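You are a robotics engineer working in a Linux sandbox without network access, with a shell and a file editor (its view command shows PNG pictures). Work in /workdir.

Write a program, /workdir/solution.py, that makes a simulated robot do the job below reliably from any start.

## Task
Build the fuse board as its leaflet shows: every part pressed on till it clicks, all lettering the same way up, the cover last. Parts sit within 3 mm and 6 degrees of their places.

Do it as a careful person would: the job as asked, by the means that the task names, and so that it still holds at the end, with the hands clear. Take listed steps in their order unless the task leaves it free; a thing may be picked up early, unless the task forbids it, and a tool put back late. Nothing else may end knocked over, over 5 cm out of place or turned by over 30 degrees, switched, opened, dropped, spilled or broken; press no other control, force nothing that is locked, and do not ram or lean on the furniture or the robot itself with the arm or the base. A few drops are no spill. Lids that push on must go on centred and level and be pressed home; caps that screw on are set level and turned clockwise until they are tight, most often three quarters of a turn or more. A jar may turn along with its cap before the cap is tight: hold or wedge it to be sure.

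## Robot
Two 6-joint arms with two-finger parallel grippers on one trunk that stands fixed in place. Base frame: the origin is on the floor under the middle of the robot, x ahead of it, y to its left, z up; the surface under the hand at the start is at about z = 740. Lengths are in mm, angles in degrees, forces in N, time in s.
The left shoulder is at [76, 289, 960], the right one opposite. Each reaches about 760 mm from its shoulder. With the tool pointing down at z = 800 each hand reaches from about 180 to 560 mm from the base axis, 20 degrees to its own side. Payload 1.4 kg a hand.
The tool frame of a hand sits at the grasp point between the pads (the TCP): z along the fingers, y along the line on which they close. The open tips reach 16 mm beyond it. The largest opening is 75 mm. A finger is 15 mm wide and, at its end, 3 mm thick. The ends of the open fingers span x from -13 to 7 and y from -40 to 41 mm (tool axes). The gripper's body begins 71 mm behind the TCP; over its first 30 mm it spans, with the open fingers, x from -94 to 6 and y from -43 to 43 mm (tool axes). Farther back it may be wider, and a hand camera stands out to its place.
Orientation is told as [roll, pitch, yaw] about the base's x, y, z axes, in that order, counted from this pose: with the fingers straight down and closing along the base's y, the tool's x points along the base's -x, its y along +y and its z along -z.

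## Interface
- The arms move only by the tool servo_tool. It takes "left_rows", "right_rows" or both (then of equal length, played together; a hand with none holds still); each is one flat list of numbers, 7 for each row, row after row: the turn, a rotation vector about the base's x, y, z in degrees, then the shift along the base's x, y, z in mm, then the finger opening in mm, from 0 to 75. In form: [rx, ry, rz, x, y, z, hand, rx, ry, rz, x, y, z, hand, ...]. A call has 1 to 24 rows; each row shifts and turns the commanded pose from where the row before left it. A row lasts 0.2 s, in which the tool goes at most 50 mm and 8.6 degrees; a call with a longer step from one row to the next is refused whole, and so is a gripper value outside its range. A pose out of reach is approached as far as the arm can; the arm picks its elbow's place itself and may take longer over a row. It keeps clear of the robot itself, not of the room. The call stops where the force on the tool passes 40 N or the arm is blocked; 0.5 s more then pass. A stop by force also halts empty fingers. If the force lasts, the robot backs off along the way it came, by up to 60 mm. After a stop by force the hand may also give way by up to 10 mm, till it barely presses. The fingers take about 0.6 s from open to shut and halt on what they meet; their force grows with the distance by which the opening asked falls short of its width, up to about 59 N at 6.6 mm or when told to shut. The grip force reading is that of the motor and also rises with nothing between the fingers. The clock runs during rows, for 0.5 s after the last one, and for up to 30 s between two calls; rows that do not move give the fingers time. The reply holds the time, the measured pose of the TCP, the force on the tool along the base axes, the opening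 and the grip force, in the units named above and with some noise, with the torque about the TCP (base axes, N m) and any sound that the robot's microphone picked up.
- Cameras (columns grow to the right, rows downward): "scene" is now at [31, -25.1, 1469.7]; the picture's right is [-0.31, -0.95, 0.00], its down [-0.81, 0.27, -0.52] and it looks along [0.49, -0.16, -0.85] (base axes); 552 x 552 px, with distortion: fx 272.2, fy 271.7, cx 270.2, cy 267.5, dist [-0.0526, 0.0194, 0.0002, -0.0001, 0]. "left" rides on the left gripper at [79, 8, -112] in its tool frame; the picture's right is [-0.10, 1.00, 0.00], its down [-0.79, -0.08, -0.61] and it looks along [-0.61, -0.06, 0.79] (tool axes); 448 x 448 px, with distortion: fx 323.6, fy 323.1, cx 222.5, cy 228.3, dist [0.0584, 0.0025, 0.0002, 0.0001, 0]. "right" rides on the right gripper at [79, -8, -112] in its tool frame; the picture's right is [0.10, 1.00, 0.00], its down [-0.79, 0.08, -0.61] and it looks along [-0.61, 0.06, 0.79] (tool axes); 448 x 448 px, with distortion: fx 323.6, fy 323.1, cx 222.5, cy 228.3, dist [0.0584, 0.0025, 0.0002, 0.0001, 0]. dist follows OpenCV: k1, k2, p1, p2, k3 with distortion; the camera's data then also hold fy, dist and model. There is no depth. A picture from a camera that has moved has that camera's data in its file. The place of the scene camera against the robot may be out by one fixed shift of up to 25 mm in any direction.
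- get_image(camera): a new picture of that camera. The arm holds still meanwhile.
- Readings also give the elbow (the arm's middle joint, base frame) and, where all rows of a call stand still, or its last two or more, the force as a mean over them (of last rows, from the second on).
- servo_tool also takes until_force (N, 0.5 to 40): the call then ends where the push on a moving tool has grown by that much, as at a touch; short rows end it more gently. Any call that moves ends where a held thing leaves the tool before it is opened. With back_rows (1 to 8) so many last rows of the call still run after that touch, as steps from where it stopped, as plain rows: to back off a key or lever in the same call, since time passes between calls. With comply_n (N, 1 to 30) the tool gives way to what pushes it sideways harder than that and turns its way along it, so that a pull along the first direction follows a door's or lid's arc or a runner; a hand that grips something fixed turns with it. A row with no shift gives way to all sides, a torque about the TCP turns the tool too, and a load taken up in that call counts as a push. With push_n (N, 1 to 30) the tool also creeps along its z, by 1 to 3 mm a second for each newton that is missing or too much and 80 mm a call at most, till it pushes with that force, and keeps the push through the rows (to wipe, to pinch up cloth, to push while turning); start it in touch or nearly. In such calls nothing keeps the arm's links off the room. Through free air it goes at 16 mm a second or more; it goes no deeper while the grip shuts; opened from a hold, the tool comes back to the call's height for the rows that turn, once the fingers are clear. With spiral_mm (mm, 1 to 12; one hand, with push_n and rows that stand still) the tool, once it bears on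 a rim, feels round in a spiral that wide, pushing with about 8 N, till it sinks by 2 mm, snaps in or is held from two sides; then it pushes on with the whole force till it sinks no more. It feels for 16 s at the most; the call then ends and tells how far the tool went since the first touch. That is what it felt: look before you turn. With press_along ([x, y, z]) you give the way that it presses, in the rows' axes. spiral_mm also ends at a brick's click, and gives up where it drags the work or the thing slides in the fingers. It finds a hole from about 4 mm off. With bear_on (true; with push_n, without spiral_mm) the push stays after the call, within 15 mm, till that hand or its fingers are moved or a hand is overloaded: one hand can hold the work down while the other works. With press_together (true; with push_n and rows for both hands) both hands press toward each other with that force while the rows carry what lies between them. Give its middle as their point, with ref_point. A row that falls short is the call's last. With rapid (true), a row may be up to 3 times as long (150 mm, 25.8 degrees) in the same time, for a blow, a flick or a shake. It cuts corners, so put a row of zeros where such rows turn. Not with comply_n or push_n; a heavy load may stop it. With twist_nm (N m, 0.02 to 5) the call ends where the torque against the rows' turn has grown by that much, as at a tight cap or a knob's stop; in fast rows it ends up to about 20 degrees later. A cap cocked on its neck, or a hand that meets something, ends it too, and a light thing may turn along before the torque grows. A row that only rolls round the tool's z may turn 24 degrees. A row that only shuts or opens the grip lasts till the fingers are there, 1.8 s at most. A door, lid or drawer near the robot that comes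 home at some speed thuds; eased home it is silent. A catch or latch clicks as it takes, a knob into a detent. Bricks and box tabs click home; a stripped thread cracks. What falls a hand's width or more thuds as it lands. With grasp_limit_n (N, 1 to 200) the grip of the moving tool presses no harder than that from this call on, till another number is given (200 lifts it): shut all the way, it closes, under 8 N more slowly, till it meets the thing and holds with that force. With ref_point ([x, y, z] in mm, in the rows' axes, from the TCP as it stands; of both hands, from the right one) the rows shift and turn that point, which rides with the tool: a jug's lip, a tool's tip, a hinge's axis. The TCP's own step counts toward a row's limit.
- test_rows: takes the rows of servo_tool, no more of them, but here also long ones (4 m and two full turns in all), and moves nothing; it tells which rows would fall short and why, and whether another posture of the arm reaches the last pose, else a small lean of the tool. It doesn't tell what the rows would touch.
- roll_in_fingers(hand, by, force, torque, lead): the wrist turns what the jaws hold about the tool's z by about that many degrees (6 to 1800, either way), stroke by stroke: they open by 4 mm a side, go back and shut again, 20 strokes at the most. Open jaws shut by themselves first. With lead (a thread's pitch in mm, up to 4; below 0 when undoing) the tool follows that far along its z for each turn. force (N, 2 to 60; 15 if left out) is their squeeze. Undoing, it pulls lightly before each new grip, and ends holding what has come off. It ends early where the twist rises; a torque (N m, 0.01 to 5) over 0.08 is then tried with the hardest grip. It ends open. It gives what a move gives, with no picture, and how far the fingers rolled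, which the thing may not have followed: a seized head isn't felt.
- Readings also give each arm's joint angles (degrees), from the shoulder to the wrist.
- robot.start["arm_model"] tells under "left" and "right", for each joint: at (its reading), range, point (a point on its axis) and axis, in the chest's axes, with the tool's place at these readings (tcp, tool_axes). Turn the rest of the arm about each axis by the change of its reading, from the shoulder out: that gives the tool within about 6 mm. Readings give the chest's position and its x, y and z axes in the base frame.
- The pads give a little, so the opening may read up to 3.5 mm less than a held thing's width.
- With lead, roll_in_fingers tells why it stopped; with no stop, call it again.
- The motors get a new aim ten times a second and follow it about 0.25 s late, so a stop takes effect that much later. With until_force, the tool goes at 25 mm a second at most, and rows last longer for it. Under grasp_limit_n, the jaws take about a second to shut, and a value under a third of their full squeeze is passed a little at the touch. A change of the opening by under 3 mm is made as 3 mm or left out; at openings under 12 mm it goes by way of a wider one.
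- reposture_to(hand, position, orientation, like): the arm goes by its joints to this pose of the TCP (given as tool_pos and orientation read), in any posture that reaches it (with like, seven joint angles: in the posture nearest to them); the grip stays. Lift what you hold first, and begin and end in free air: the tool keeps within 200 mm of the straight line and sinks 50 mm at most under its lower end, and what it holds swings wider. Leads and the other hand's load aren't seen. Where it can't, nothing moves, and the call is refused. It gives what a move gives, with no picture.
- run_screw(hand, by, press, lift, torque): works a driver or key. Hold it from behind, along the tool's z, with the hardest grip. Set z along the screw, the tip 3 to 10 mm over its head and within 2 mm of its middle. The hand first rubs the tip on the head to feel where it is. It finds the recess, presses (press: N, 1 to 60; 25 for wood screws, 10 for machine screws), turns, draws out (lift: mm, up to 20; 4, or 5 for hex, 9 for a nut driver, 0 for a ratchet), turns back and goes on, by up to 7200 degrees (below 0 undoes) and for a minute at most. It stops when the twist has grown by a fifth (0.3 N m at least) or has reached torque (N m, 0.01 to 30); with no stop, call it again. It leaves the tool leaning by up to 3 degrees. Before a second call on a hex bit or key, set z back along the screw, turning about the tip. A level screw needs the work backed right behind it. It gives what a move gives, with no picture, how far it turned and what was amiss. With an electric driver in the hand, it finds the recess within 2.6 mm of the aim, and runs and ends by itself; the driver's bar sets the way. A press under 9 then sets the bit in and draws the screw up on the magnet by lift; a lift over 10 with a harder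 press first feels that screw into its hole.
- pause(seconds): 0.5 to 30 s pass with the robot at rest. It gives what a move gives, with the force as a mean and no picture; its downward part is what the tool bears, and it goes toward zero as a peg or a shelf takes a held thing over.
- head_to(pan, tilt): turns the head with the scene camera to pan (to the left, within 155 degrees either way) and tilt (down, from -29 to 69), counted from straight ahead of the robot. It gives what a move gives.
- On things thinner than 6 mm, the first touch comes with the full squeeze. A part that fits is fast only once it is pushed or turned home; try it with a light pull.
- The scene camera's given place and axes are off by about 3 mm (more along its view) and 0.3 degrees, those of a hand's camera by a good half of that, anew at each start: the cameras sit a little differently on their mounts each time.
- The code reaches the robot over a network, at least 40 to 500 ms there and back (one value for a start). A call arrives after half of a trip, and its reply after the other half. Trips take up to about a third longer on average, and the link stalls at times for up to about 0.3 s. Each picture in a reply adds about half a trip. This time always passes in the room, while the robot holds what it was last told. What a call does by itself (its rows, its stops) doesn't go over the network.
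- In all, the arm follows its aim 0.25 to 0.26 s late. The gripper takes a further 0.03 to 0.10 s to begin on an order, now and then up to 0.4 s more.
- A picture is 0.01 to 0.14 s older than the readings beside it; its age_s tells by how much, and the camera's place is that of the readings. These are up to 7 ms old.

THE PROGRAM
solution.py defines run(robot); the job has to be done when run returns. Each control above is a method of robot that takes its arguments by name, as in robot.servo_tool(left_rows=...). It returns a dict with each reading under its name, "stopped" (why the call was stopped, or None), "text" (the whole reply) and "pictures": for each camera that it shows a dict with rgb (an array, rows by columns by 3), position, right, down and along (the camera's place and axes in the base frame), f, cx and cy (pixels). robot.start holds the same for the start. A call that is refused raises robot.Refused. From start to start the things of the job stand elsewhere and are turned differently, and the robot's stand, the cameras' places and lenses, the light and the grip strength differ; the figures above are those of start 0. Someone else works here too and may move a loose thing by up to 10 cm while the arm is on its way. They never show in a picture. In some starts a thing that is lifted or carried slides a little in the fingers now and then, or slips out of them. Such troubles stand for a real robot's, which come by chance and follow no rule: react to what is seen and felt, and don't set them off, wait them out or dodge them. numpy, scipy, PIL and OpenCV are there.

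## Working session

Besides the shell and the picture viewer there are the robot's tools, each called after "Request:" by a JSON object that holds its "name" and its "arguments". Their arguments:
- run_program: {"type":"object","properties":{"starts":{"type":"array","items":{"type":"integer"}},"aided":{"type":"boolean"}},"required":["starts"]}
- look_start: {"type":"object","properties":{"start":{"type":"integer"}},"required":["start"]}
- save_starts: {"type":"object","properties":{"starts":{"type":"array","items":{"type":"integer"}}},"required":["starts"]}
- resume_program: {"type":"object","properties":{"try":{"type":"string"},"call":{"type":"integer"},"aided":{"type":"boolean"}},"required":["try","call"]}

Start 0 reads:
time: 0.0
left_tool_pos: [319.6, 88.0, 956.8]
left_orientation: [-1.2, -0.2, -0.8]
left_ft_force: [-0.7, -0.3, -0.5]
left_wrist_torque: [0.0, 0.03, -0.01]
left_width: 75.1
left_grip_force: 0.1
left_joint angles: [34.6, 21.1, 0.0, 84.7, 73.3, 89.1, 33.8]
left_elbow: [154.9, 235.0, 1205.7]
right_tool_pos: [346.1, -258.0, 954.4]
right_orientation: [1.1, -0.5, 0.4]
right_ft_force: [-0.7, 0.1, -1.0]
right_wrist_torque: [0.0, 0.02, 0.01]
right_width: 75.1
right_grip_force: 0.0
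right_joint angles: [6.8, 12.9, 0.0, 96.0, 70.5, 88.9, 6.3]
right_elbow: [138.0, -290.9, 1216.9]
chest position: [0.1, 0.1, 959.8]
chest axes: [[1.0, 0.0, 0.0], [0.0, 1.0, 0.0], [0.0, 0.0, 1.0]]
head pan, tilt: [-18.1, 58.7]
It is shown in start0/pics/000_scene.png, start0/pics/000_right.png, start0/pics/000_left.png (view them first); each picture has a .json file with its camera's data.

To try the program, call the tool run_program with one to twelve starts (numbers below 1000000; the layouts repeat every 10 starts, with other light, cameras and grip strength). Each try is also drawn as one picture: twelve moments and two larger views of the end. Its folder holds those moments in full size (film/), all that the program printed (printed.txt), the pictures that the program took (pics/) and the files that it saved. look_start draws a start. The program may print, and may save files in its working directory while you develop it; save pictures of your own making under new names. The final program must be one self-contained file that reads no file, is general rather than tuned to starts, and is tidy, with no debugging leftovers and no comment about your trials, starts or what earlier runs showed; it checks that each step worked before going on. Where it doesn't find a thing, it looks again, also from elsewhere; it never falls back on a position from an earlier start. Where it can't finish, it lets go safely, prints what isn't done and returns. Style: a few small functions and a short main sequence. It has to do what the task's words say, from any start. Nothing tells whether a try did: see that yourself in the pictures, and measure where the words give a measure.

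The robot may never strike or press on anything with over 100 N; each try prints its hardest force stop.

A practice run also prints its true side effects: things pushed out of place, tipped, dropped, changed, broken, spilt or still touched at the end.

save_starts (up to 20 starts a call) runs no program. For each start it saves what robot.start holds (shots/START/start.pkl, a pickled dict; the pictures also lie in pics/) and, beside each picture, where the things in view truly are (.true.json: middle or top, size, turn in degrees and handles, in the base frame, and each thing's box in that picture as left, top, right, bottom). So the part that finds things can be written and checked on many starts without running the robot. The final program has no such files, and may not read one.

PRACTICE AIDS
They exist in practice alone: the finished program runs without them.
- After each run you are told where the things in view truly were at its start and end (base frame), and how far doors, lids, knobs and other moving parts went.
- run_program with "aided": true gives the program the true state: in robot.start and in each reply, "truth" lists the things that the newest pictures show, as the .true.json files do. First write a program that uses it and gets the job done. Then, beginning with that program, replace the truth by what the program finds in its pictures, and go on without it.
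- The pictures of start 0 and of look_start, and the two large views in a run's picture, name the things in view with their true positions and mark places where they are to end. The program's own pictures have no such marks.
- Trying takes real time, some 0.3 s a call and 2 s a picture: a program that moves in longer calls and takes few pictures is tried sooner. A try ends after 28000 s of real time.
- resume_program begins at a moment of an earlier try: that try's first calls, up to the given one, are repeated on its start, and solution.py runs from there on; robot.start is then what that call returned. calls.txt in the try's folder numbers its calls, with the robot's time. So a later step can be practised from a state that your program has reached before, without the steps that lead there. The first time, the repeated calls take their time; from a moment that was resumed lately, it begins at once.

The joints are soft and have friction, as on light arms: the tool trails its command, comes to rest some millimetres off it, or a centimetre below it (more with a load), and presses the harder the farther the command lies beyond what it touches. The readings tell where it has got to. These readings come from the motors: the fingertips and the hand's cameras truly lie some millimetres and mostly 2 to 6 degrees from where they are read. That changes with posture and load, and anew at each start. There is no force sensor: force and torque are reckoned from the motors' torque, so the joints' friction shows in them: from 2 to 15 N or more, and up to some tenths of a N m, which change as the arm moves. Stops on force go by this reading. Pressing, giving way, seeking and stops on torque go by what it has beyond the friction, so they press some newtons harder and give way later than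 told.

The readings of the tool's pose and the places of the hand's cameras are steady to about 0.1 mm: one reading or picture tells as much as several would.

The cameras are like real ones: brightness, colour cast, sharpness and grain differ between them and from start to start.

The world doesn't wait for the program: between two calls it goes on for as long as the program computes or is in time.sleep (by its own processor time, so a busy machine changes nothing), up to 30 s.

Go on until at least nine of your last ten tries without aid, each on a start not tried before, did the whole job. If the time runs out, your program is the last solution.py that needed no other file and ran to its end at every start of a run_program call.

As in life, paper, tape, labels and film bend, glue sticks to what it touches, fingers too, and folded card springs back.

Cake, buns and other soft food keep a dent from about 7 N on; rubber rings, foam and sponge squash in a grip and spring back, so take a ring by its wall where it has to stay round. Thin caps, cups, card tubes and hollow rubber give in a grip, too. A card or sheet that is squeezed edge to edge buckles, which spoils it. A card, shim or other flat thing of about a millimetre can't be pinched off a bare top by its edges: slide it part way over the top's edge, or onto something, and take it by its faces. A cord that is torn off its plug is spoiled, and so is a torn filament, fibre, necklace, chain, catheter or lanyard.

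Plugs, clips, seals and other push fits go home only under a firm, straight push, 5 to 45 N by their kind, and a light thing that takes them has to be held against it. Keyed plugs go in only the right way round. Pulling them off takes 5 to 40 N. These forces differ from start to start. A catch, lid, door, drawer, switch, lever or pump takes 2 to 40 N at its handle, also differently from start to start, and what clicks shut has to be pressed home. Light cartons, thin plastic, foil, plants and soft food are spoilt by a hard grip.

```bash
cd /workdir && ls -laR . | head -50 && nproc && free -g && python3 -c "import cv2, numpy, scipy; print(cv2.__version__, numpy.__version__, scipy.__version__)"
```

```text
.:
total 16
drwxr-xr-x  4 agent agent 4096 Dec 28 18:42 .
drwxr-xr-x 22 root  root  4096 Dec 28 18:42 ..
drwxr-xr-x  2 agent agent 4096 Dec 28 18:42 pics
drwxr-xr-x  3 agent agent 4096 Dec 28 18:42 start0

./pics:
total 8
drwxr-xr-x 2 agent agent 4096 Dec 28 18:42 .
drwxr-xr-x 4 agent agent 4096 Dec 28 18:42 ..

./start0:
total 12
drwxr-xr-x 3 agent agent 4096 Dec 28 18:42 .
drwxr-xr-x 4 agent agent 4096 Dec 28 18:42 ..
drwxr-xr-x 2 agent agent 4096 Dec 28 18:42 pics

./start0/pics:
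total 1044
drwxr-xr-x 2 agent agent   4096 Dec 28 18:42 .
drwxr-xr-x 3 agent agent   4096 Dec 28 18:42 ..
-rw-r--r-- 1 agent agent    273 Jan  1  1970 000_left.json
-rw-r--r-- 1 agent agent 278426 Jan  1  1970 000_left.png
-rw-r--r-- 1 agent agent    273 Jan  1  1970 000_right.json
-rw-r--r-- 1 agent agent 267005 Jan  1  1970 000_right.png
-rw-r--r-- 1 agent agent    274 Jan  1  1970 000_scene.json
-rw-r--r-- 1 agent agent 498003 Jan  1  1970 000_scene.png
2
               total        used        free      shared  buff/cache   available
Mem:               3           0           3           0           0           3
Swap:              0           0           0
4.12.0 2.3.5 1.16.1
```

View /workdir/start0/pics/000_scene.png

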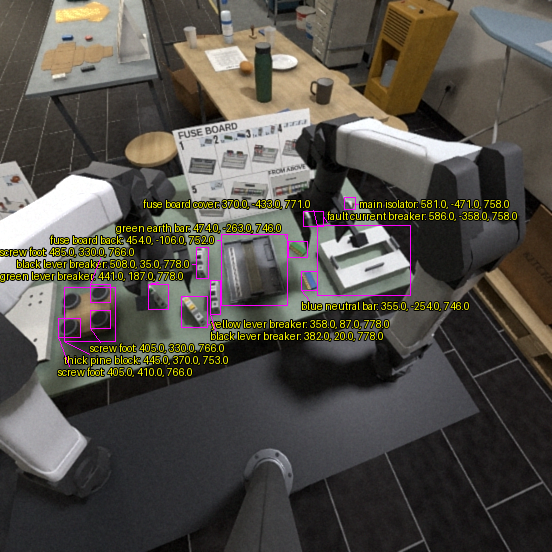

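View /workdir/start0/pics/000_right.png

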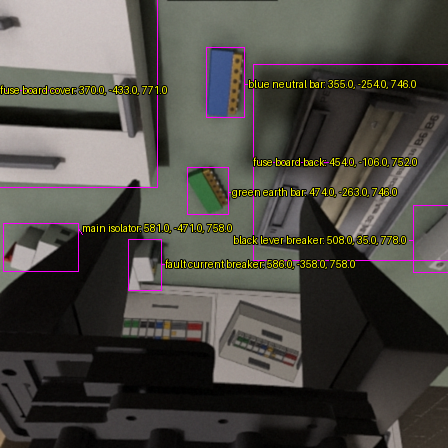

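View /workdir/start0/pics/000_left.png

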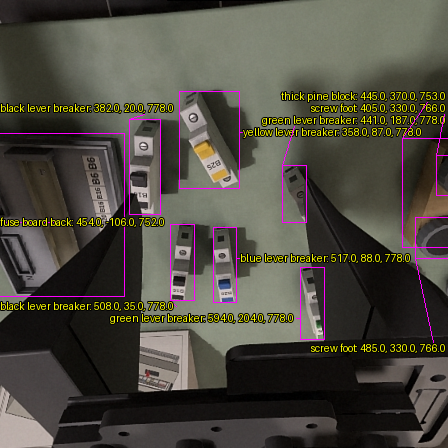

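Request:
{"name": "save_starts", "arguments": {"starts": [0,1,2,3,4,5,6,7,8,9,10,11,12,13,14,15,16,17,18,19]}}

```text
shots/0: start.pkl, pics/000_scene.true.json, pics/000_right.true.json, pics/000_left.true.json
shots/1: start.pkl, pics/000_scene.true.json, pics/000_right.true.json, pics/000_left.true.json
shots/2: start.pkl, pics/000_scene.true.json, pics/000_right.true.json, pics/000_left.true.json
shots/3: start.pkl, pics/000_scene.true.json, pics/000_right.true.json, pics/000_left.true.json
shots/4: start.pkl, pics/000_scene.true.json, pics/000_right.true.json, pics/000_left.true.json
shots/5: start.pkl, pics/000_scene.true.json, pics/000_right.true.json, pics/000_left.true.json
shots/6: start.pkl, pics/000_scene.true.json, pics/000_right.true.json, pics/000_left.true.json
shots/7: start.pkl, pics/000_scene.true.json, pics/000_right.true.json, pics/000_left.true.json
shots/8: start.pkl, pics/000_scene.true.json, pics/000_right.true.json, pics/000_left.true.json
shots/9: start.pkl, pics/000_scene.true.json, pics/000_right.true.json, pics/000_left.true.json
shots/10: start.pkl, pics/000_scene.true.json, pics/000_right.true.json, pics/000_left.true.json
shots/11: start.pkl, pics/000_scene.true.json, pics/000_right.true.json, pics/000_left.true.json
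shots/12: start.pkl, pics/000_scene.true.json, pics/000_right.true.json, pics/000_left.true.json
shots/13: start.pkl, pics/000_scene.true.json, pics/000_right.true.json, pics/000_left.true.json
shots/14: start.pkl, pics/000_scene.true.json, pics/000_right.true.json, pics/000_left.true.json
shots/15: start.pkl, pics/000_scene.true.json, pics/000_right.true.json, pics/000_left.true.json
shots/16: start.pkl, pics/000_scene.true.json, pics/000_right.true.json, pics/000_left.true.json
shots/17: start.pkl, pics/000_scene.true.json, pics/000_right.true.json, pics/000_left.true.json
shots/18: start.pkl, pics/000_scene.true.json, pics/000_right.true.json, pics/000_left.true.json
shots/19: start.pkl, pics/000_scene.true.json, pics/000_right.true.json, pics/000_left.true.json
```

Request:
{"name": "look_start", "arguments": {"start": 1}}

```text
time: 0.0
left_tool_pos: [297.3, 395.5, 951.0]
left_orientation: [0.4, 2.0, 0.9]
left_ft_force: [0.1, 0.3, 0.2]
left_wrist_torque: [-0.02, 0.01, 0.01]
left_width: 75.0
left_grip_force: 0.1
left_joint angles: [-18.3, 7.5, 0.0, 103.6, 70.7, 91.0, -17.4]
left_elbow: [112.0, 317.0, 1221.8]
right_tool_pos: [299.4, -260.3, 1001.1]
right_orientation: [0.0, -0.6, 0.7]
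right_ft_force: [0.0, 0.1, -0.8]
right_wrist_torque: [-0.03, -0.01, 0.01]
right_width: 75.0
right_grip_force: 0.1
right_joint angles: [8.1, 2.7, 0.0, 96.9, 79.8, 90.1, 7.4]
right_elbow: [92.1, -294.9, 1224.1]
chest position: [0.0, -0.1, 960.0]
chest axes: [[1.0, 0.0, 0.0], [0.0, 1.0, 0.0], [0.0, 0.0, 1.0]]
head pan, tilt: [-24.1, 58.5]
pictures: runs/002_start1/pics/000_scene.png, runs/002_start1/pics/000_right.png, runs/002_start1/pics/000_left.png
```

```bash
cd /workdir && ls . runs shots/0 shots/0/pics && cat shots/0/pics/000_scene.true.json && cat shots/0/pics/000_scene.json && python3 -c "
import pickle
d=pickle.load(open('shots/0/start.pkl','rb'))
for k,v in d.items():
    if k=='pictures':
        for c,p in v.items():
            print(c,{a:(b.shape if hasattr(b,'shape') else b) for a,b in p.items()})
    else: print(k,':',v)
"
```

```text
.:
pics
runs
shots
start0

runs:
002_start1

shots/0:
pics
start.pkl

shots/0/pics:
000_left.json
000_left.png
000_left.true.json
000_right.json
000_right.png
000_right.true.json
000_scene.json
000_scene.png
000_scene.true.json
{"time_s": 0.0, "things": [{"name": "fuse board back", "centre": [454.0, -106.0, 752.0], "size": [218.0, 162.0, 24.0], "yaw": 174.0, "tilt": 0, "foot_top_z": [740.0, 764.0], "box": [221, 234, 287, 305]}, {"name": "blue neutral bar", "centre": [355.0, -254.0, 746.0], "size": [56.0, 12.0, 28.0], "yaw": 179.0, "tilt": 90, "foot_top_z": [740.0, 752.0], "box": [301, 271, 317, 290]}, {"name": "green earth bar", "centre": [474.0, -263.0, 746.0], "size": [56.0, 12.0, 28.0], "yaw": -151.0, "tilt": 90, "foot_top_z": [740.0, 752.0], "box": [288, 241, 307, 257]}, {"name": "main isolator", "centre": [581.0, -471.0, 758.0], "size": [36.0, 82.0, 76.0], "yaw": -115.0, "tilt": 90, "foot_top_z": [740.0, 775.0], "box":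 [344, 197, 355, 209]}, {"name": "fault current breaker", "centre": [586.0, -358.0, 758.0], "size": [36.0, 82.0, 76.0], "yaw": 96.0, "tilt": 90, "foot_top_z": [740.0, 775.0], "box": [303, 211, 323, 226]}, {"name": "yellow lever breaker", "centre": [358.0, 87.0, 778.0], "size": [18.0, 82.0, 76.0], "yaw": -67.0, "tilt": 0, "foot_top_z": [740.0, 816.0], "box": [181, 296, 207, 327]}, {"name": "blue lever breaker", "centre": [517.0, 88.0, 778.0], "size": [18.0, 82.0, 76.0], "yaw": -87.0, "tilt": 0, "foot_top_z": [740.0, 816.0]}, {"name": "black lever breaker", "centre": [508.0, 35.0, 778.0], "size": [18.0, 82.0, 76.0], "yaw": -103.0, "tilt": 0, "foot_top_z": [740.0, 816.0], "box": [196, 247, 208, 278]}, {"name": "black lever breaker", "centre": [382.0, 20.0, 778.0], "size": [18.0, 82.0, 76.0], "yaw": -101.0, "tilt": 0, "foot_top_z": [740.0, 816.0], "box": [210, 280, 220, 314]}, {"name": "green lever breaker", "centre": [594.0, 204.0, 778.0], "size": [18.0, 82.0, 76.0], "yaw": -80.0, "tilt": 0, "foot_top_z": [740.0, 816.0]}, {"name": "green lever breaker", "centre": [441.0, 187.0, 778.0], "size": [18.0, 82.0, 76.0], "yaw": -61.0, "tilt": 0, "foot_top_z": [740.0, 816.0], "box": [148, 284, 168, 309]}, {"name": "fuse board cover", "centre": [370.0, -433.0, 771.0], "size": [218.0, 162.0, 63.0], "yaw": -88.0, "tilt": 0, "foot_top_z": [740.0, 803.0], "box": [317, 225, 410, 295]}, {"name": "screw foot", "centre": [405.0, 330.0, 766.0], "size": [48.0, 48.0, 38.0], "yaw": -90.0, "tilt": 0, "foot_top_z": [747.0, 785.0], "box": [90, 310, 110, 328]}, {"name": "screw foot", "centre": [485.0, 330.0, 766.0], "size": [48.0, 48.0, 38.0], "yaw": -90.0, "tilt": 0, "foot_top_z": [747.0, 785.0], "box": [90, 284, 110, 302]}, {"name": "thick pine block", "centre": [445.0, 370.0, 753.0], "size": [120.0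, 120.0, 27.0], "yaw": -90.0, "tilt": 0, "foot_top_z": [740.0, 767.0], "box": [64, 287, 115, 341]}, {"name": "screw foot", "centre": [405.0, 410.0, 766.0], "size": [48.0, 48.0, 38.0], "yaw": -90.0, "tilt": 0, "foot_top_z": [747.0, 785.0], "box": [58, 318, 80, 337]}]}{"position": [31.0, -25.1, 1469.7], "right": [-0.3107, -0.9505, 0.0], "down": [-0.8125, 0.2655, -0.519], "along": [0.4933, -0.1612, -0.8548], "f": 272.2, "cx": 270.2, "cy": 267.5, "fy": 271.7, "dist": [-0.0526, 0.0194, 0.0002, -0.0001, 0], "model": "radial", "age_s": 0.038}stopped : None
text : time: 0.0
left_tool_pos: [319.6, 88.0, 956.8]
left_orientation: [-1.2, -0.2, -0.8]
left_ft_force: [-0.7, -0.3, -0.5]
left_wrist_torque: [0.0, 0.03, -0.01]
left_width: 75.1
left_grip_force: 0.1
left_joint angles: [34.6, 21.1, 0.0, 84.7, 73.3, 89.1, 33.8]
left_elbow: [154.9, 235.0, 1205.7]
right_tool_pos: [346.1, -258.0, 954.4]
right_orientation: [1.1, -0.5, 0.4]
right_ft_force: [-0.7, 0.1, -1.0]
right_wrist_torque: [0.0, 0.02, 0.01]
right_width: 75.1
right_grip_force: 0.0
right_joint angles: [6.8, 12.9, 0.0, 96.0, 70.5, 88.9, 6.3]
right_elbow: [138.0, -290.9, 1216.9]
chest position: [0.1, 0.1, 959.8]
chest axes: [[1.0, 0.0, 0.0], [0.0, 1.0, 0.0], [0.0, 0.0, 1.0]]
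head pan, tilt: [-18.1, 58.7]
time : 0.0
left_tool_pos : [319.6, 88.0, 956.8]
left_orientation : [-1.2, -0.2, -0.8]
left_ft_force : [-0.7, -0.3, -0.5]
left_wrist_torque : [0.0, 0.03, -0.01]
left_width : 75.1
left_grip_force : 0.1
left_joint angles : [34.6, 21.1, 0.0, 84.7, 73.3, 89.1, 33.8]
left_elbow : [154.9, 235.0, 1205.7]
right_tool_pos : [346.1, -258.0, 954.4]
right_orientation : [1.1, -0.5, 0.4]
right_ft_force : [-0.7, 0.1, -1.0]
right_wrist_torque : [0.0, 0.02, 0.01]
right_width : 75.1
right_grip_force : 0.0
right_joint angles : [6.8, 12.9, 0.0, 96.0, 70.5, 88.9, 6.3]
right_elbow : [138.0, -290.9, 1216.9]
chest position : [0.1, 0.1, 959.8]
chest axes : [[1.0, 0.0, 0.0], [0.0, 1.0, 0.0], [0.0, 0.0, 1.0]]
head pan, tilt : [-18.1, 58.7]
scene {'position': (3,), 'right': (3,), 'down': (3,), 'along': (3,), 'f': 272.2, 'cx': 270.2, 'cy': 267.5, 'fy': 271.7, 'dist': (5,), 'model': 'radial', 'age_s': 0.038, 'rgb': (552, 552, 3)}
right {'position': (3,), 'right': (3,), 'down': (3,), 'along': (3,), 'f': 323.6, 'cx': 222.5, 'cy': 228.3, 'fy': 323.1, 'dist': (5,), 'model': 'radial', 'age_s': 0.041, 'rgb': (448, 448, 3)}
left {'position': (3,), 'right': (3,), 'down': (3,), 'along': (3,), 'f': 323.6, 'cx': 222.5, 'cy': 228.3, 'fy': 323.1, 'dist': (5,), 'model': 'radial', 'age_s': 0.028, 'rgb': (448, 448, 3)}
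arm_model : {'left': {'at': [34.6, 21.09, 0.0, 84.74, 73.32, 89.09, 33.76], 'range': [[-148.0, 173.0], [-88.0, 118.0], [0.0, 0.0], [2.0, 175.0], [-88.0, 88.0], [2.0, 178.0], [-118.0, 118.0]], 'point': [[60.0, 300.0, -40.9], [76.4, 288.6, 0.0], [76.4, 288.6, 0.0], [154.6, 234.7, 246.3], [362.1, 91.5, 237.2], [395.5, 68.5, 163.8], [363.1, 90.2, 127.9]], 'axis': [[0.0, 0.0, -1.0], [0.5679, 0.8231, 0.0], [0.0, 0.0, 0.0], [0.5679, 0.8231, 0.0], [0.5679, 0.8231, 0.0], [0.823, -0.5678, 0.0147], [-0.003, 0.0214, 0.9998]], 'slides': [False, False, False, False, False, False, False], 'tcp': [319.5, 88.0, -3.2], 'tool_axes': [[-0.9999, 0.0148, -0.0034], [0.0149, 0.9997, -0.0214], [0.003, -0.0214, -0.9998]]}, 'right': {'at': [6.75, 12.87, 0.0, 95.96, 70.54, 88.93, 6.34], 'range': [[-148.0, 173.0], [-88.0, 118.0], [0.0, 0.0], [2.0, 175.0], [-88.0, 88.0], [2.0, 178.0], [-118.0, 118.0]], 'point': [[60.0, -300.0, -40.9], [79.9, -297.6, 0.0], [79.9, -297.6, 0.0], [138.2, -290.7, 257.4], [387.8, -261.2, 235.1], [427.8, -256.5, 161.6], [388.9, -260.4, 125.8]], 'axis': [[0.0, 0.0, 1.0], [-0.1176, 0.9931, 0.0], [0.0, 0.0, 0.0], [-0.1176, 0.9931, 0.0], [-0.1176, 0.9931, 0.0], [-0.993, -0.1176, -0.0111], [0.0088, 0.0199, -0.9998]], 'slides': [False, False, False, False, False, False, False], 'tcp': [346.0, -258.1, -5.5], 'tool_axes': [[-0.9999, -0.0072, -0.0089], [-0.0073, 0.9998, 0.0198], [0.0088, 0.0199, -0.9998]]}}
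```

View /workdir/runs/002_start1/pics/000_scene.png

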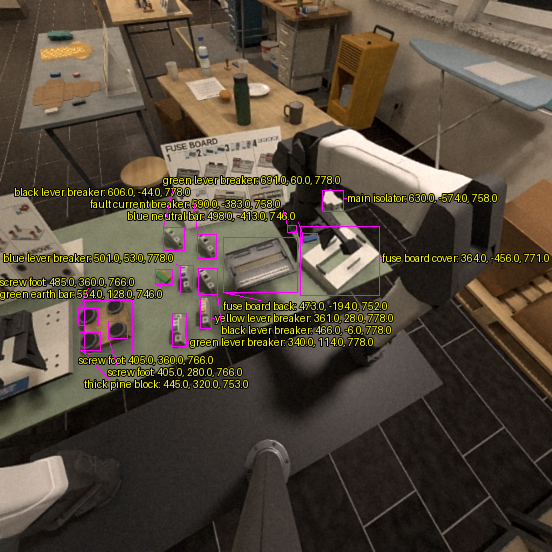

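```bash
cd /workdir && cat > tools_list.py <<'EOF'
import json,sys,pickle
for s in range(20):
    seen={}
    for c in ('scene','left','right'):
        for t in json.load(open(f'shots/{s}/pics/000_{c}.true.json'))['things']:
            seen[(t['name'],tuple(t['centre']))]=t
    d=pickle.load(open(f'shots/{s}/start.pkl','rb'))
    print('--- start',s,d['left_tool_pos'],d['right_tool_pos'],d['head pan, tilt'], d['pictures']['scene']['position'])
    if s<11:
      for k in sorted(seen):
        t=seen[k]
        if 'screw foot' in t['name']: continue
        print('   ',t['name'],t['centre'],t['size'],t['yaw'],t['tilt'],t['foot_top_z'], {a:b for a,b in t.items() if a not in('name','centre','size','yaw','tilt','foot_top_z','box')} or '')
EOF
python3 tools_list.py
python3 -c "
import cv2,numpy as np
ims=[cv2.imread(f'shots/{s}/pics/000_scene.png')[90:420] for s in range(10)]
ims.append(np.zeros_like(ims[0]));ims.append(np.zeros_like(ims[0]))
cv2.imwrite('m.png',np.vstack([np.hstack(ims[i*3:i*3+3]) for i in range(4)]))
"
```

```text
--- start 0 [319.6, 88.0, 956.8] [346.1, -258.0, 954.4] [-18.1, 58.7] [  31.   -25.1 1469.7]
    black lever breaker [382.0, 20.0, 778.0] [18.0, 82.0, 76.0] -101.0 0 [740.0, 816.0] 
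    black lever breaker [508.0, 35.0, 778.0] [18.0, 82.0, 76.0] -103.0 0 [740.0, 816.0] 
    blue lever breaker [517.0, 88.0, 778.0] [18.0, 82.0, 76.0] -87.0 0 [740.0, 816.0] 
    blue neutral bar [355.0, -254.0, 746.0] [56.0, 12.0, 28.0] 179.0 90 [740.0, 752.0] 
    fault current breaker [586.0, -358.0, 758.0] [36.0, 82.0, 76.0] 96.0 90 [740.0, 775.0] 
    fuse board back [454.0, -106.0, 752.0] [218.0, 162.0, 24.0] 174.0 0 [740.0, 764.0] 
    fuse board cover [370.0, -433.0, 771.0] [218.0, 162.0, 63.0] -88.0 0 [740.0, 803.0] 
    green earth bar [474.0, -263.0, 746.0] [56.0, 12.0, 28.0] -151.0 90 [740.0, 752.0] 
    green lever breaker [441.0, 187.0, 778.0] [18.0, 82.0, 76.0] -61.0 0 [740.0, 816.0] 
    green lever breaker [594.0, 204.0, 778.0] [18.0, 82.0, 76.0] -80.0 0 [740.0, 816.0] 
    main isolator [581.0, -471.0, 758.0] [36.0, 82.0, 76.0] -115.0 90 [740.0, 775.0] 
    thick pine block [445.0, 370.0, 753.0] [120.0, 120.0, 27.0] -90.0 0 [740.0, 767.0] 
    yellow lever breaker [358.0, 87.0, 778.0] [18.0, 82.0, 76.0] -67.0 0 [740.0, 816.0] 
--- start 1 [297.3, 395.5, 951.0] [299.4, -260.3, 1001.1] [-24.1, 58.5] [  28.3  -33.3 1470. ]
    black lever breaker [466.0, -6.0, 778.0] [18.0, 82.0, 76.0] -79.0 0 [740.0, 816.0] 
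    black lever breaker [606.0, -44.0, 778.0] [18.0, 82.0, 76.0] -73.0 0 [740.0, 816.0] 
    blue lever breaker [501.0, 53.0, 778.0] [18.0, 82.0, 76.0] -99.0 0 [740.0, 816.0] 
    blue neutral bar [498.0, -413.0, 746.0] [56.0, 12.0, 28.0] 82.0 90 [740.0, 752.0] 
    fault current breaker [590.0, -383.0, 758.0] [36.0, 82.0, 76.0] 140.0 90 [740.0, 775.0] 
    fuse board back [473.0, -194.0, 752.0] [218.0, 162.0, 24.0] -92.0 0 [740.0, 764.0] 
    fuse board cover [364.0, -456.0, 771.0] [218.0, 162.0, 63.0] -75.0 0 [740.0, 803.0] 
    green earth bar [554.0, 128.0, 746.0] [56.0, 12.0, 28.0] 30.0 90 [740.0, 752.0] 
    green lever breaker [340.0, 114.0, 778.0] [18.0, 82.0, 76.0] -104.0 0 [740.0, 816.0] 
    green lever breaker [691.0, 60.0, 778.0] [18.0, 82.0, 76.0] -64.0 0 [740.0, 816.0] 
    main isolator [630.0, -574.0, 758.0] [36.0, 82.0, 76.0] 95.0 90 [740.0, 775.0] 
    thick pine block [445.0, 320.0, 753.0] [120.0, 120.0, 27.0] -90.0 0 [740.0, 767.0] 
    yellow lever breaker [361.0, 28.0, 778.0] [18.0, 82.0, 76.0] -103.0 0 [740.0, 816.0] 
--- start 2 [327.6, 78.3, 954.2] [297.5, -150.4, 1009.9] [-17.9, 57.7] [  32.6  -25.4 1471.1]
    black lever breaker [408.0, 19.0, 778.0] [18.0, 82.0, 76.0] -107.0 0 [740.0, 816.0] 
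    black lever breaker [529.0, 15.0, 778.0] [18.0, 82.0, 76.0] -76.0 0 [740.0, 816.0] 
    blue lever breaker [592.0, 87.0, 778.0] [18.0, 82.0, 76.0] -73.0 0 [740.0, 816.0] 
    blue neutral bar [307.0, -69.0, 746.0] [56.0, 12.0, 28.0] -166.0 90 [740.0, 752.0] 
    fault current breaker [538.0, -324.0, 758.0] [36.0, 82.0, 76.0] 38.0 90 [740.0, 775.0] 
    fuse board back [516.0, -132.0, 752.0] [218.0, 162.0, 24.0] -90.0 0 [740.0, 764.0] 
    fuse board cover [379.0, -423.0, 771.0] [218.0, 162.0, 63.0] -95.0 0 [740.0, 803.0] 
    green earth bar [360.0, -177.0, 746.0] [56.0, 12.0, 28.0] 74.0 90 [740.0, 752.0] 
    green lever breaker [363.0, 118.0, 778.0] [18.0, 82.0, 76.0] -124.0 0 [740.0, 816.0] 
    green lever breaker [556.0, 212.0, 778.0] [18.0, 82.0, 76.0] -79.0 0 [740.0, 816.0] 
    main isolator [659.0, -378.0, 758.0] [36.0, 82.0, 76.0] 103.0 90 [740.0, 775.0] 
    thick pine block [445.0, 370.0, 753.0] [120.0, 120.0, 27.0] -90.0 0 [740.0, 767.0] 
    yellow lever breaker [468.0, 123.0, 778.0] [18.0, 82.0, 76.0] -94.0 0 [740.0, 816.0] 
--- start 3 [293.0, 406.2, 952.9] [297.1, -263.4, 1021.6] [-23.5, 57.7] [  29.8  -32.9 1471.2]
    black lever breaker [430.0, -12.0, 778.0] [18.0, 82.0, 76.0] -95.0 0 [740.0, 816.0] 
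    black lever breaker [545.0, -7.0, 778.0] [18.0, 82.0, 76.0] -82.0 0 [740.0, 816.0] 
    blue lever breaker [595.0, 52.0, 778.0] [18.0, 82.0, 76.0] -102.0 0 [740.0, 816.0] 
    blue neutral bar [272.0, -144.0, 746.0] [56.0, 12.0, 28.0] -123.0 90 [740.0, 752.0] 
    fault current breaker [523.0, -359.0, 758.0] [36.0, 82.0, 76.0] -161.0 90 [740.0, 775.0] 
    fuse board back [448.0, -156.0, 752.0] [218.0, 162.0, 24.0] 164.0 0 [740.0, 764.0] 
    fuse board cover [346.0, -449.0, 771.0] [218.0, 162.0, 63.0] -83.0 0 [740.0, 803.0] 
    green earth bar [257.0, 26.0, 746.0] [56.0, 12.0, 28.0] 20.0 90 [740.0, 752.0] 
    green lever breaker [389.0, 108.0, 778.0] [18.0, 82.0, 76.0] -66.0 0 [740.0, 816.0] 
    green lever breaker [489.0, 151.0, 778.0] [18.0, 82.0, 76.0] -52.0 0 [740.0, 816.0] 
    main isolator [502.0, -526.0, 758.0] [36.0, 82.0, 76.0] -12.0 90 [740.0, 775.0] 
    thick pine block [395.0, 320.0, 753.0] [120.0, 120.0, 27.0] -90.0 0 [740.0, 767.0] 
    yellow lever breaker [369.0, 36.0, 778.0] [18.0, 82.0, 76.0] -100.0 0 [740.0, 816.0] 
--- start 4 [286.9, 417.7, 951.4] [350.7, -255.9, 953.6] [-24.0, 63.6] [  21.1  -29.9 1463.1]
    black lever breaker [352.0, 43.0, 778.0] [18.0, 82.0, 76.0] -53.0 0 [740.0, 816.0] 
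    black lever breaker [480.0, 58.0, 778.0] [18.0, 82.0, 76.0] -79.0 0 [740.0, 816.0] 
    blue lever breaker [494.0, 99.0, 778.0] [18.0, 82.0, 76.0] -89.0 0 [740.0, 816.0] 
    blue neutral bar [230.0, 25.0, 746.0] [56.0, 12.0, 28.0] -180.0 90 [740.0, 752.0] 
    fault current breaker [518.0, -143.0, 758.0] [36.0, 82.0, 76.0] 12.0 90 [740.0, 775.0] 
    fuse board back [369.0, -137.0, 752.0] [218.0, 162.0, 24.0] -93.0 0 [740.0, 764.0] 
    fuse board cover [301.0, -424.0, 771.0] [218.0, 162.0, 63.0] -82.0 0 [740.0, 803.0] 
    green earth bar [481.0, -299.0, 746.0] [56.0, 12.0, 28.0] -58.0 90 [740.0, 752.0] 
    green lever breaker [345.0, 186.0, 778.0] [18.0, 82.0, 76.0] -91.0 0 [740.0, 816.0] 
    green lever breaker [467.0, 153.0, 778.0] [18.0, 82.0, 76.0] -66.0 0 [740.0, 816.0] 
    main isolator [476.0, -404.0, 758.0] [36.0, 82.0, 76.0] -93.0 90 [740.0, 775.0] 
    thick pine block [345.0, 370.0, 753.0] [120.0, 120.0, 27.0] -90.0 0 [740.0, 767.0] 
    yellow lever breaker [274.0, 121.0, 778.0] [18.0, 82.0, 76.0] -91.0 0 [740.0, 816.0] 
--- start 5 [270.4, 55.1, 955.6] [359.0, -263.6, 954.5] [-18.7, 58.5] [  31.2  -26.  1470. ]
    black lever breaker [407.0, 18.0, 778.0] [18.0, 82.0, 76.0] -90.0 0 [740.0, 816.0] 
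    black lever breaker [538.0, 9.0, 778.0] [18.0, 82.0, 76.0] -63.0 0 [740.0, 816.0] 
    blue lever breaker [499.0, 92.0, 778.0] [18.0, 82.0, 76.0] -92.0 0 [740.0, 816.0] 
    blue neutral bar [281.0, 12.0, 746.0] [56.0, 12.0, 28.0] -88.0 90 [740.0, 752.0] 
    fault current breaker [265.0, -255.0, 758.0] [36.0, 82.0, 76.0] -116.0 90 [740.0, 775.0] 
    fuse board back [470.0, -163.0, 752.0] [218.0, 162.0, 24.0] 77.0 0 [740.0, 764.0] 
    fuse board cover [325.0, -422.0, 771.0] [218.0, 162.0, 63.0] -90.0 0 [740.0, 803.0] 
    fuse board leaflet [734.0, -132.0, 873.0] [420.0, 193.0, 265.0] -94.0 0 [740.0, 1005.0] 
    green earth bar [255.0, -134.0, 746.0] [56.0, 12.0, 28.0] -126.0 90 [740.0, 752.0] 
    green lever breaker [364.0, 205.0, 778.0] [18.0, 82.0, 76.0] -72.0 0 [740.0, 816.0] 
    green lever breaker [547.0, 200.0, 778.0] [18.0, 82.0, 76.0] -121.0 0 [740.0, 816.0] 
    thick pine block [395.0, 370.0, 753.0] [120.0, 120.0, 27.0] -90.0 0 [740.0, 767.0] 
    yellow lever breaker [341.0, 105.0, 778.0] [18.0, 82.0, 76.0] -105.0 0 [740.0, 816.0] 
--- start 6 [283.4, 424.0, 952.4] [342.3, -197.5, 954.7] [-17.7, 62.0] [  26.4  -23.1 1465.2]
    black lever breaker [411.0, 9.0, 778.0] [18.0, 82.0, 76.0] -91.0 0 [740.0, 816.0] 
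    black lever breaker [572.0, 36.0, 778.0] [18.0, 82.0, 76.0] -81.0 0 [740.0, 816.0] 
    blue lever breaker [539.0, 102.0, 778.0] [18.0, 82.0, 76.0] -70.0 0 [740.0, 816.0] 
    blue neutral bar [313.0, -216.0, 746.0] [56.0, 12.0, 28.0] -146.0 90 [740.0, 752.0] 
    fault current breaker [609.0, -326.0, 758.0] [36.0, 82.0, 76.0] -178.0 90 [740.0, 775.0] 
    fuse board back [512.0, -153.0, 752.0] [218.0, 162.0, 24.0] -94.0 0 [740.0, 764.0] 
    fuse board cover [391.0, -425.0, 771.0] [218.0, 162.0, 63.0] -81.0 0 [740.0, 803.0] 
    green earth bar [348.0, -103.0, 746.0] [56.0, 12.0, 28.0] -32.0 90 [740.0, 752.0] 
    green lever breaker [557.0, 176.0, 778.0] [18.0, 82.0, 76.0] -53.0 0 [740.0, 816.0] 
    green lever breaker [654.0, 179.0, 778.0] [18.0, 82.0, 76.0] -89.0 0 [740.0, 816.0] 
    main isolator [597.0, -469.0, 758.0] [36.0, 82.0, 76.0] -47.0 90 [740.0, 775.0] 
    thick pine block [445.0, 370.0, 753.0] [120.0, 120.0, 27.0] -90.0 0 [740.0, 767.0] 
    yellow lever breaker [355.0, 86.0, 778.0] [18.0, 82.0, 76.0] -70.0 0 [740.0, 816.0] 
--- start 7 [284.5, 420.0, 952.8] [316.4, -237.3, 1017.7] [-20.8, 61.4] [  26.   -27.3 1466. ]
    black lever breaker [418.0, 74.0, 778.0] [18.0, 82.0, 76.0] -66.0 0 [740.0, 816.0] 
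    black lever breaker [591.0, -12.0, 778.0] [18.0, 82.0, 76.0] -107.0 0 [740.0, 816.0] 
    blue lever breaker [558.0, 104.0, 778.0] [18.0, 82.0, 76.0] -113.0 0 [740.0, 816.0] 
    blue neutral bar [333.0, -211.0, 746.0] [56.0, 12.0, 28.0] -89.0 90 [740.0, 752.0] 
    fault current breaker [569.0, -316.0, 758.0] [36.0, 82.0, 76.0] 20.0 90 [740.0, 775.0] 
    fuse board back [494.0, -150.0, 752.0] [218.0, 162.0, 24.0] 1.0 0 [740.0, 764.0] 
    fuse board cover [370.0, -415.0, 771.0] [218.0, 162.0, 63.0] 82.0 0 [740.0, 803.0] 
    green earth bar [321.0, -3.0, 746.0] [56.0, 12.0, 28.0] -167.0 90 [740.0, 752.0] 
    green lever breaker [517.0, 46.0, 778.0] [18.0, 82.0, 76.0] -101.0 0 [740.0, 816.0] 
    green lever breaker [719.0, 132.0, 778.0] [18.0, 82.0, 76.0] -63.0 0 [740.0, 816.0] 
    main isolator [585.0, -462.0, 758.0] [36.0, 82.0, 76.0] 102.0 90 [740.0, 775.0] 
    thick pine block [445.0, 370.0, 753.0] [120.0, 120.0, 27.0] -90.0 0 [740.0, 767.0] 
    yellow lever breaker [456.0, -19.0, 778.0] [18.0, 82.0, 76.0] -83.0 0 [740.0, 816.0] 
--- start 8 [291.6, 412.9, 1004.6] [329.9, -216.5, 953.5] [-22.9, 55.6] [  32.9  -33.3 1474.2]
    black lever breaker [419.0, 22.0, 778.0] [18.0, 82.0, 76.0] -93.0 0 [740.0, 816.0] 
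    black lever breaker [527.0, 45.0, 778.0] [18.0, 82.0, 76.0] -80.0 0 [740.0, 816.0] 
    blue lever breaker [425.0, 80.0, 778.0] [18.0, 82.0, 76.0] -73.0 0 [740.0, 816.0] 
    blue neutral bar [544.0, -35.0, 746.0] [56.0, 12.0, 28.0] -70.0 90 [740.0, 752.0] 
    fault current breaker [501.0, -314.0, 758.0] [36.0, 82.0, 76.0] 124.0 90 [740.0, 775.0] 
    fuse board back [409.0, -131.0, 752.0] [218.0, 162.0, 24.0] -85.0 0 [740.0, 764.0] 
    fuse board cover [329.0, -420.0, 771.0] [218.0, 162.0, 63.0] -101.0 0 [740.0, 803.0] 
    green earth bar [272.0, -206.0, 746.0] [56.0, 12.0, 28.0] -108.0 90 [740.0, 752.0] 
    green lever breaker [375.0, 162.0, 778.0] [18.0, 82.0, 76.0] -98.0 0 [740.0, 816.0] 
    green lever breaker [472.0, 156.0, 778.0] [18.0, 82.0, 76.0] -63.0 0 [740.0, 816.0] 
    main isolator [539.0, -502.0, 758.0] [36.0, 82.0, 76.0] -68.0 90 [740.0, 775.0] 
    thick pine block [395.0, 370.0, 753.0] [120.0, 120.0, 27.0] -90.0 0 [740.0, 767.0] 
    yellow lever breaker [269.0, 92.0, 778.0] [18.0, 82.0, 76.0] -104.0 0 [740.0, 816.0] 
--- start 9 [327.2, 79.9, 955.4] [313.9, -242.2, 954.1] [-17.1, 54.7] [  37.   -25.6 1475.6]
    black lever breaker [476.0, -42.0, 778.0] [18.0, 82.0, 76.0] -122.0 0 [740.0, 816.0] 
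    black lever breaker [504.0, 40.0, 778.0] [18.0, 82.0, 76.0] -92.0 0 [740.0, 816.0] 
    blue lever breaker [586.0, 86.0, 778.0] [18.0, 82.0, 76.0] -104.0 0 [740.0, 816.0] 
    blue neutral bar [341.0, -33.0, 746.0] [56.0, 12.0, 28.0] 104.0 90 [740.0, 752.0] 
    fault current breaker [540.0, -437.0, 758.0] [36.0, 82.0, 76.0] 8.0 90 [740.0, 775.0] 
    fuse board back [482.0, -199.0, 752.0] [218.0, 162.0, 24.0] -179.0 0 [740.0, 764.0] 
    fuse board cover [388.0, -430.0, 771.0] [218.0, 162.0, 63.0] -84.0 0 [740.0, 803.0] 
    green earth bar [331.0, -210.0, 746.0] [56.0, 12.0, 28.0] 96.0 90 [740.0, 752.0] 
    green lever breaker [441.0, 156.0, 778.0] [18.0, 82.0, 76.0] -100.0 0 [740.0, 816.0] 
    green lever breaker [486.0, 214.0, 778.0] [18.0, 82.0, 76.0] -69.0 0 [740.0, 816.0] 
    main isolator [641.0, -478.0, 758.0] [36.0, 82.0, 76.0] 171.0 90 [740.0, 775.0] 
    thick pine block [445.0, 370.0, 753.0] [120.0, 120.0, 27.0] -90.0 0 [740.0, 767.0] 
    yellow lever breaker [404.0, 81.0, 778.0] [18.0, 82.0, 76.0] -77.0 0 [740.0, 816.0] 
--- start 10 [281.9, 429.6, 996.5] [321.1, -230.6, 997.6] [-17.1, 66.3] [  20.1  -20.4 1459.8]
    black lever breaker [382.0, 20.0, 778.0] [18.0, 82.0, 76.0] -101.0 0 [740.0, 816.0] 
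    black lever breaker [508.0, 35.0, 778.0] [18.0, 82.0, 76.0] -103.0 0 [740.0, 816.0] 
    blue lever breaker [517.0, 88.0, 778.0] [18.0, 82.0, 76.0] -87.0 0 [740.0, 816.0] 
    blue neutral bar [355.0, -254.0, 746.0] [56.0, 12.0, 28.0] 179.0 90 [740.0, 752.0] 
    fault current breaker [586.0, -358.0, 758.0] [36.0, 82.0, 76.0] 96.0 90 [740.0, 775.0] 
    fuse board back [454.0, -106.0, 752.0] [218.0, 162.0, 24.0] 174.0 0 [740.0, 764.0] 
    fuse board cover [370.0, -433.0, 771.0] [218.0, 162.0, 63.0] -88.0 0 [740.0, 803.0] 
    green earth bar [474.0, -263.0, 746.0] [56.0, 12.0, 28.0] -151.0 90 [740.0, 752.0] 
    green lever breaker [441.0, 187.0, 778.0] [18.0, 82.0, 76.0] -61.0 0 [740.0, 816.0] 
    green lever breaker [594.0, 204.0, 778.0] [18.0, 82.0, 76.0] -80.0 0 [740.0, 816.0] 
    main isolator [581.0, -471.0, 758.0] [36.0, 82.0, 76.0] -115.0 90 [740.0, 775.0] 
    thick pine block [445.0, 370.0, 753.0] [120.0, 120.0, 27.0] -90.0 0 [740.0, 767.0] 
    yellow lever breaker [358.0, 87.0, 778.0] [18.0, 82.0, 76.0] -67.0 0 [740.0, 816.0] 
--- start 11 [297.3, 395.5, 951.2] [307.8, -249.4, 952.5] [-23.1, 58.7] [  28.5  -31.8 1469.6]
--- start 12 [349.6, 489.5, 955.2] [356.4, -171.6, 953.2] [-17.2, 57.8] [  32.7  -24.3 1471. ]
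--- start 13 [292.1, 406.3, 952.5] [328.3, -221.0, 955.0] [-23.5, 62.7] [  22.7  -29.9 1464.2]
--- start 14 [287.7, 418.1, 952.3] [322.2, -231.9, 994.2] [-23.3, 59.3] [  27.6  -31.7 1468.9]
--- start 15 [263.8, 81.9, 989.8] [339.4, -204.3, 954.4] [-18.3, 52.4] [  39.3  -28.2 1479. ]
--- start 16 [259.9, 77.6, 1013.8] [370.2, -247.2, 954.6] [-19.5, 59.1] [  29.9  -26.9 1469.2]
--- start 17 [285.2, 420.1, 952.9] [321.8, -228.8, 954.7] [-22.0, 61.9] [  24.7  -28.6 1465.4]
--- start 18 [289.9, 412.7, 980.2] [333.9, -210.9, 985.2] [-23.1, 62.9] [  22.7  -29.3 1464. ]
--- start 19 [286.7, 415.4, 952.4] [288.5, -167.5, 1003.7] [-17.3, 52.1] [  40.2  -26.8 1479.6]
```

View /workdir/m.png

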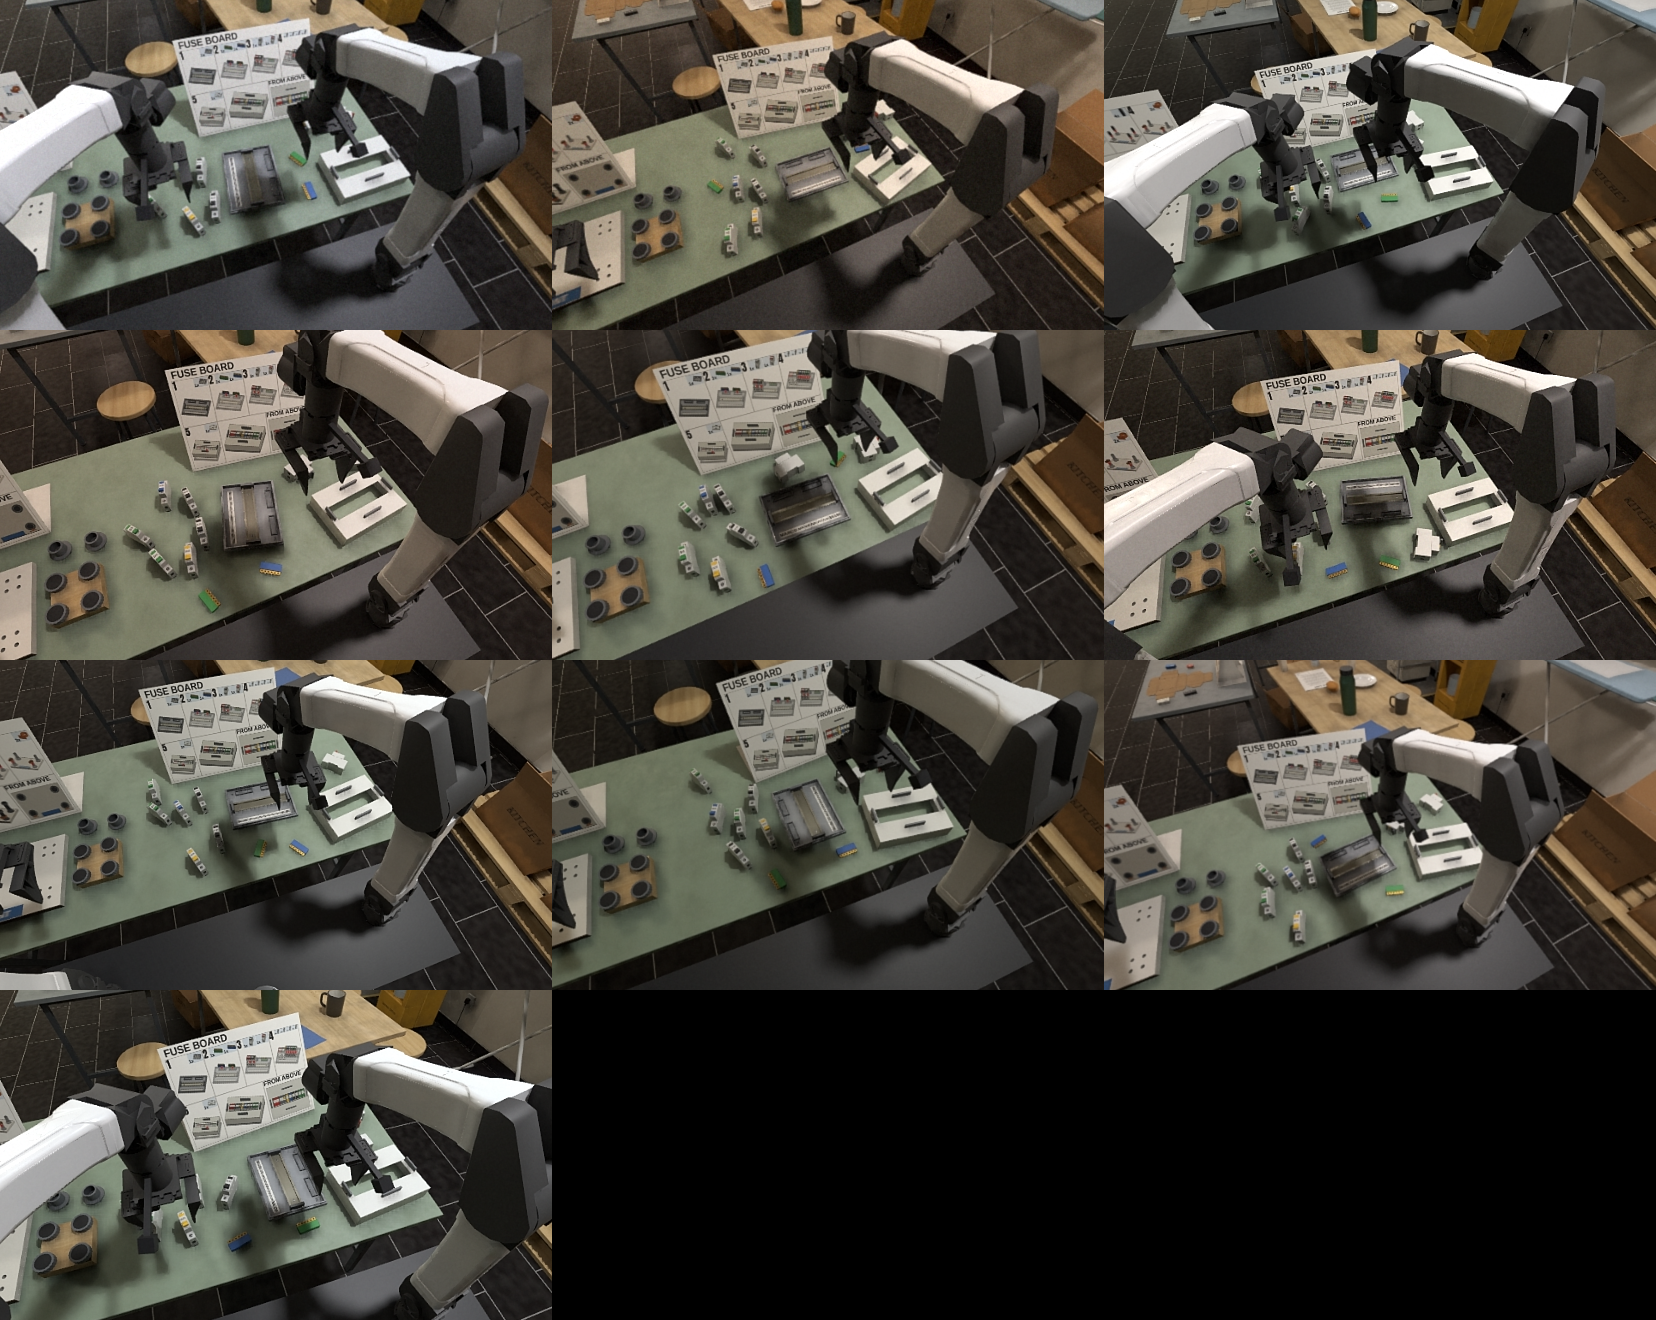

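```bash
cd /workdir && pip list 2>/dev/null | head -60; which gcc g++ cc; cat > solution.py <<'EOF'
import numpy as np, json, pickle
from scipy.spatial.transform import Rotation as Rot
R0=np.diag([-1.,1,-1])
def rpy(r,p,y): return Rot.from_euler('xyz',[r,p,y],degrees=True).as_matrix()@R0
class Arm:
    def __init__(s,robot,side):
        s.r=robot;s.side=side;s.last=robot.start
        s.p=np.array(robot.start[side+'_tool_pos']);s.R=rpy(*robot.start[side+'_orientation']);s.w=75
    def go(s,p,R,w=None,**kw):
        if w is not None:s.w=w
        dp=np.array(p)-s.p;dr=Rot.from_matrix(R@s.R.T).as_rotvec(degrees=True)
        n=int(max(1,np.ceil(np.linalg.norm(dp)/35),np.ceil(np.linalg.norm(dr)/7)))
        row=list(dr/n)+list(dp/n)+[s.w]
        while n>0:
            k=min(n,24);n-=k
            r=s.r.servo_tool(**{s.side+'_rows':[float(v) for v in row]*k},**kw)
        s.p=np.array(p,float);s.R=R;s.last=r
        print(s.side,'cmd',np.round(p,1),np.round(Rot.from_matrix(R@R0).as_euler('xyz',degrees=True),1),'got',r[s.side+'_tool_pos'],r[s.side+'_orientation'],r[s.side+'_ft_force'],r['stopped'],list(r['pictures']),r['time'])
        return r
def run(robot):
    L=Arm(robot,'left');R=Arm(robot,'right')
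    r=L.go([250,420,1000],rpy(0,0,30))
    print(r['text'])
    R.go([250,-420,1000],rpy(0,0,-30))
    r=robot.head_to(pan=-12,tilt=50);print(r['text'])
    r=robot.get_image(camera='scene');print(r['text']);print(r.keys());print(r['truth'])
    for y in (-10,-130,-250):
        for z,pi,x in ((1010,-55,620),(900,-50,590)):
            R.go([x,y,z],rpy(0,pi,0))
            r=robot.get_image(camera='right')
    R.go([450,-106,900],rpy(0,0,0))
    r=robot.get_image(camera='right')
    R.go([440,-106,860],rpy(0,15,0))
    r=robot.get_image(camera='right')
    R.go([440,-106,860],rpy(0,15,80))
    r=robot.get_image(camera='right')
    R.go([350,-430,900],rpy(0,10,0))
    r=robot.get_image(camera='right')
    R.go([560,-420,860],rpy(0,0,0))
    r=robot.get_image(camera='right')
EOF
```

```text
which: no gcc in (/usr/local/sbin:/usr/local/bin:/usr/sbin:/usr/bin:/sbin:/bin)
which: no g++ in (/usr/local/sbin:/usr/local/bin:/usr/sbin:/usr/bin:/sbin:/bin)
which: no cc in (/usr/local/sbin:/usr/local/bin:/usr/sbin:/usr/bin:/sbin:/bin)
```

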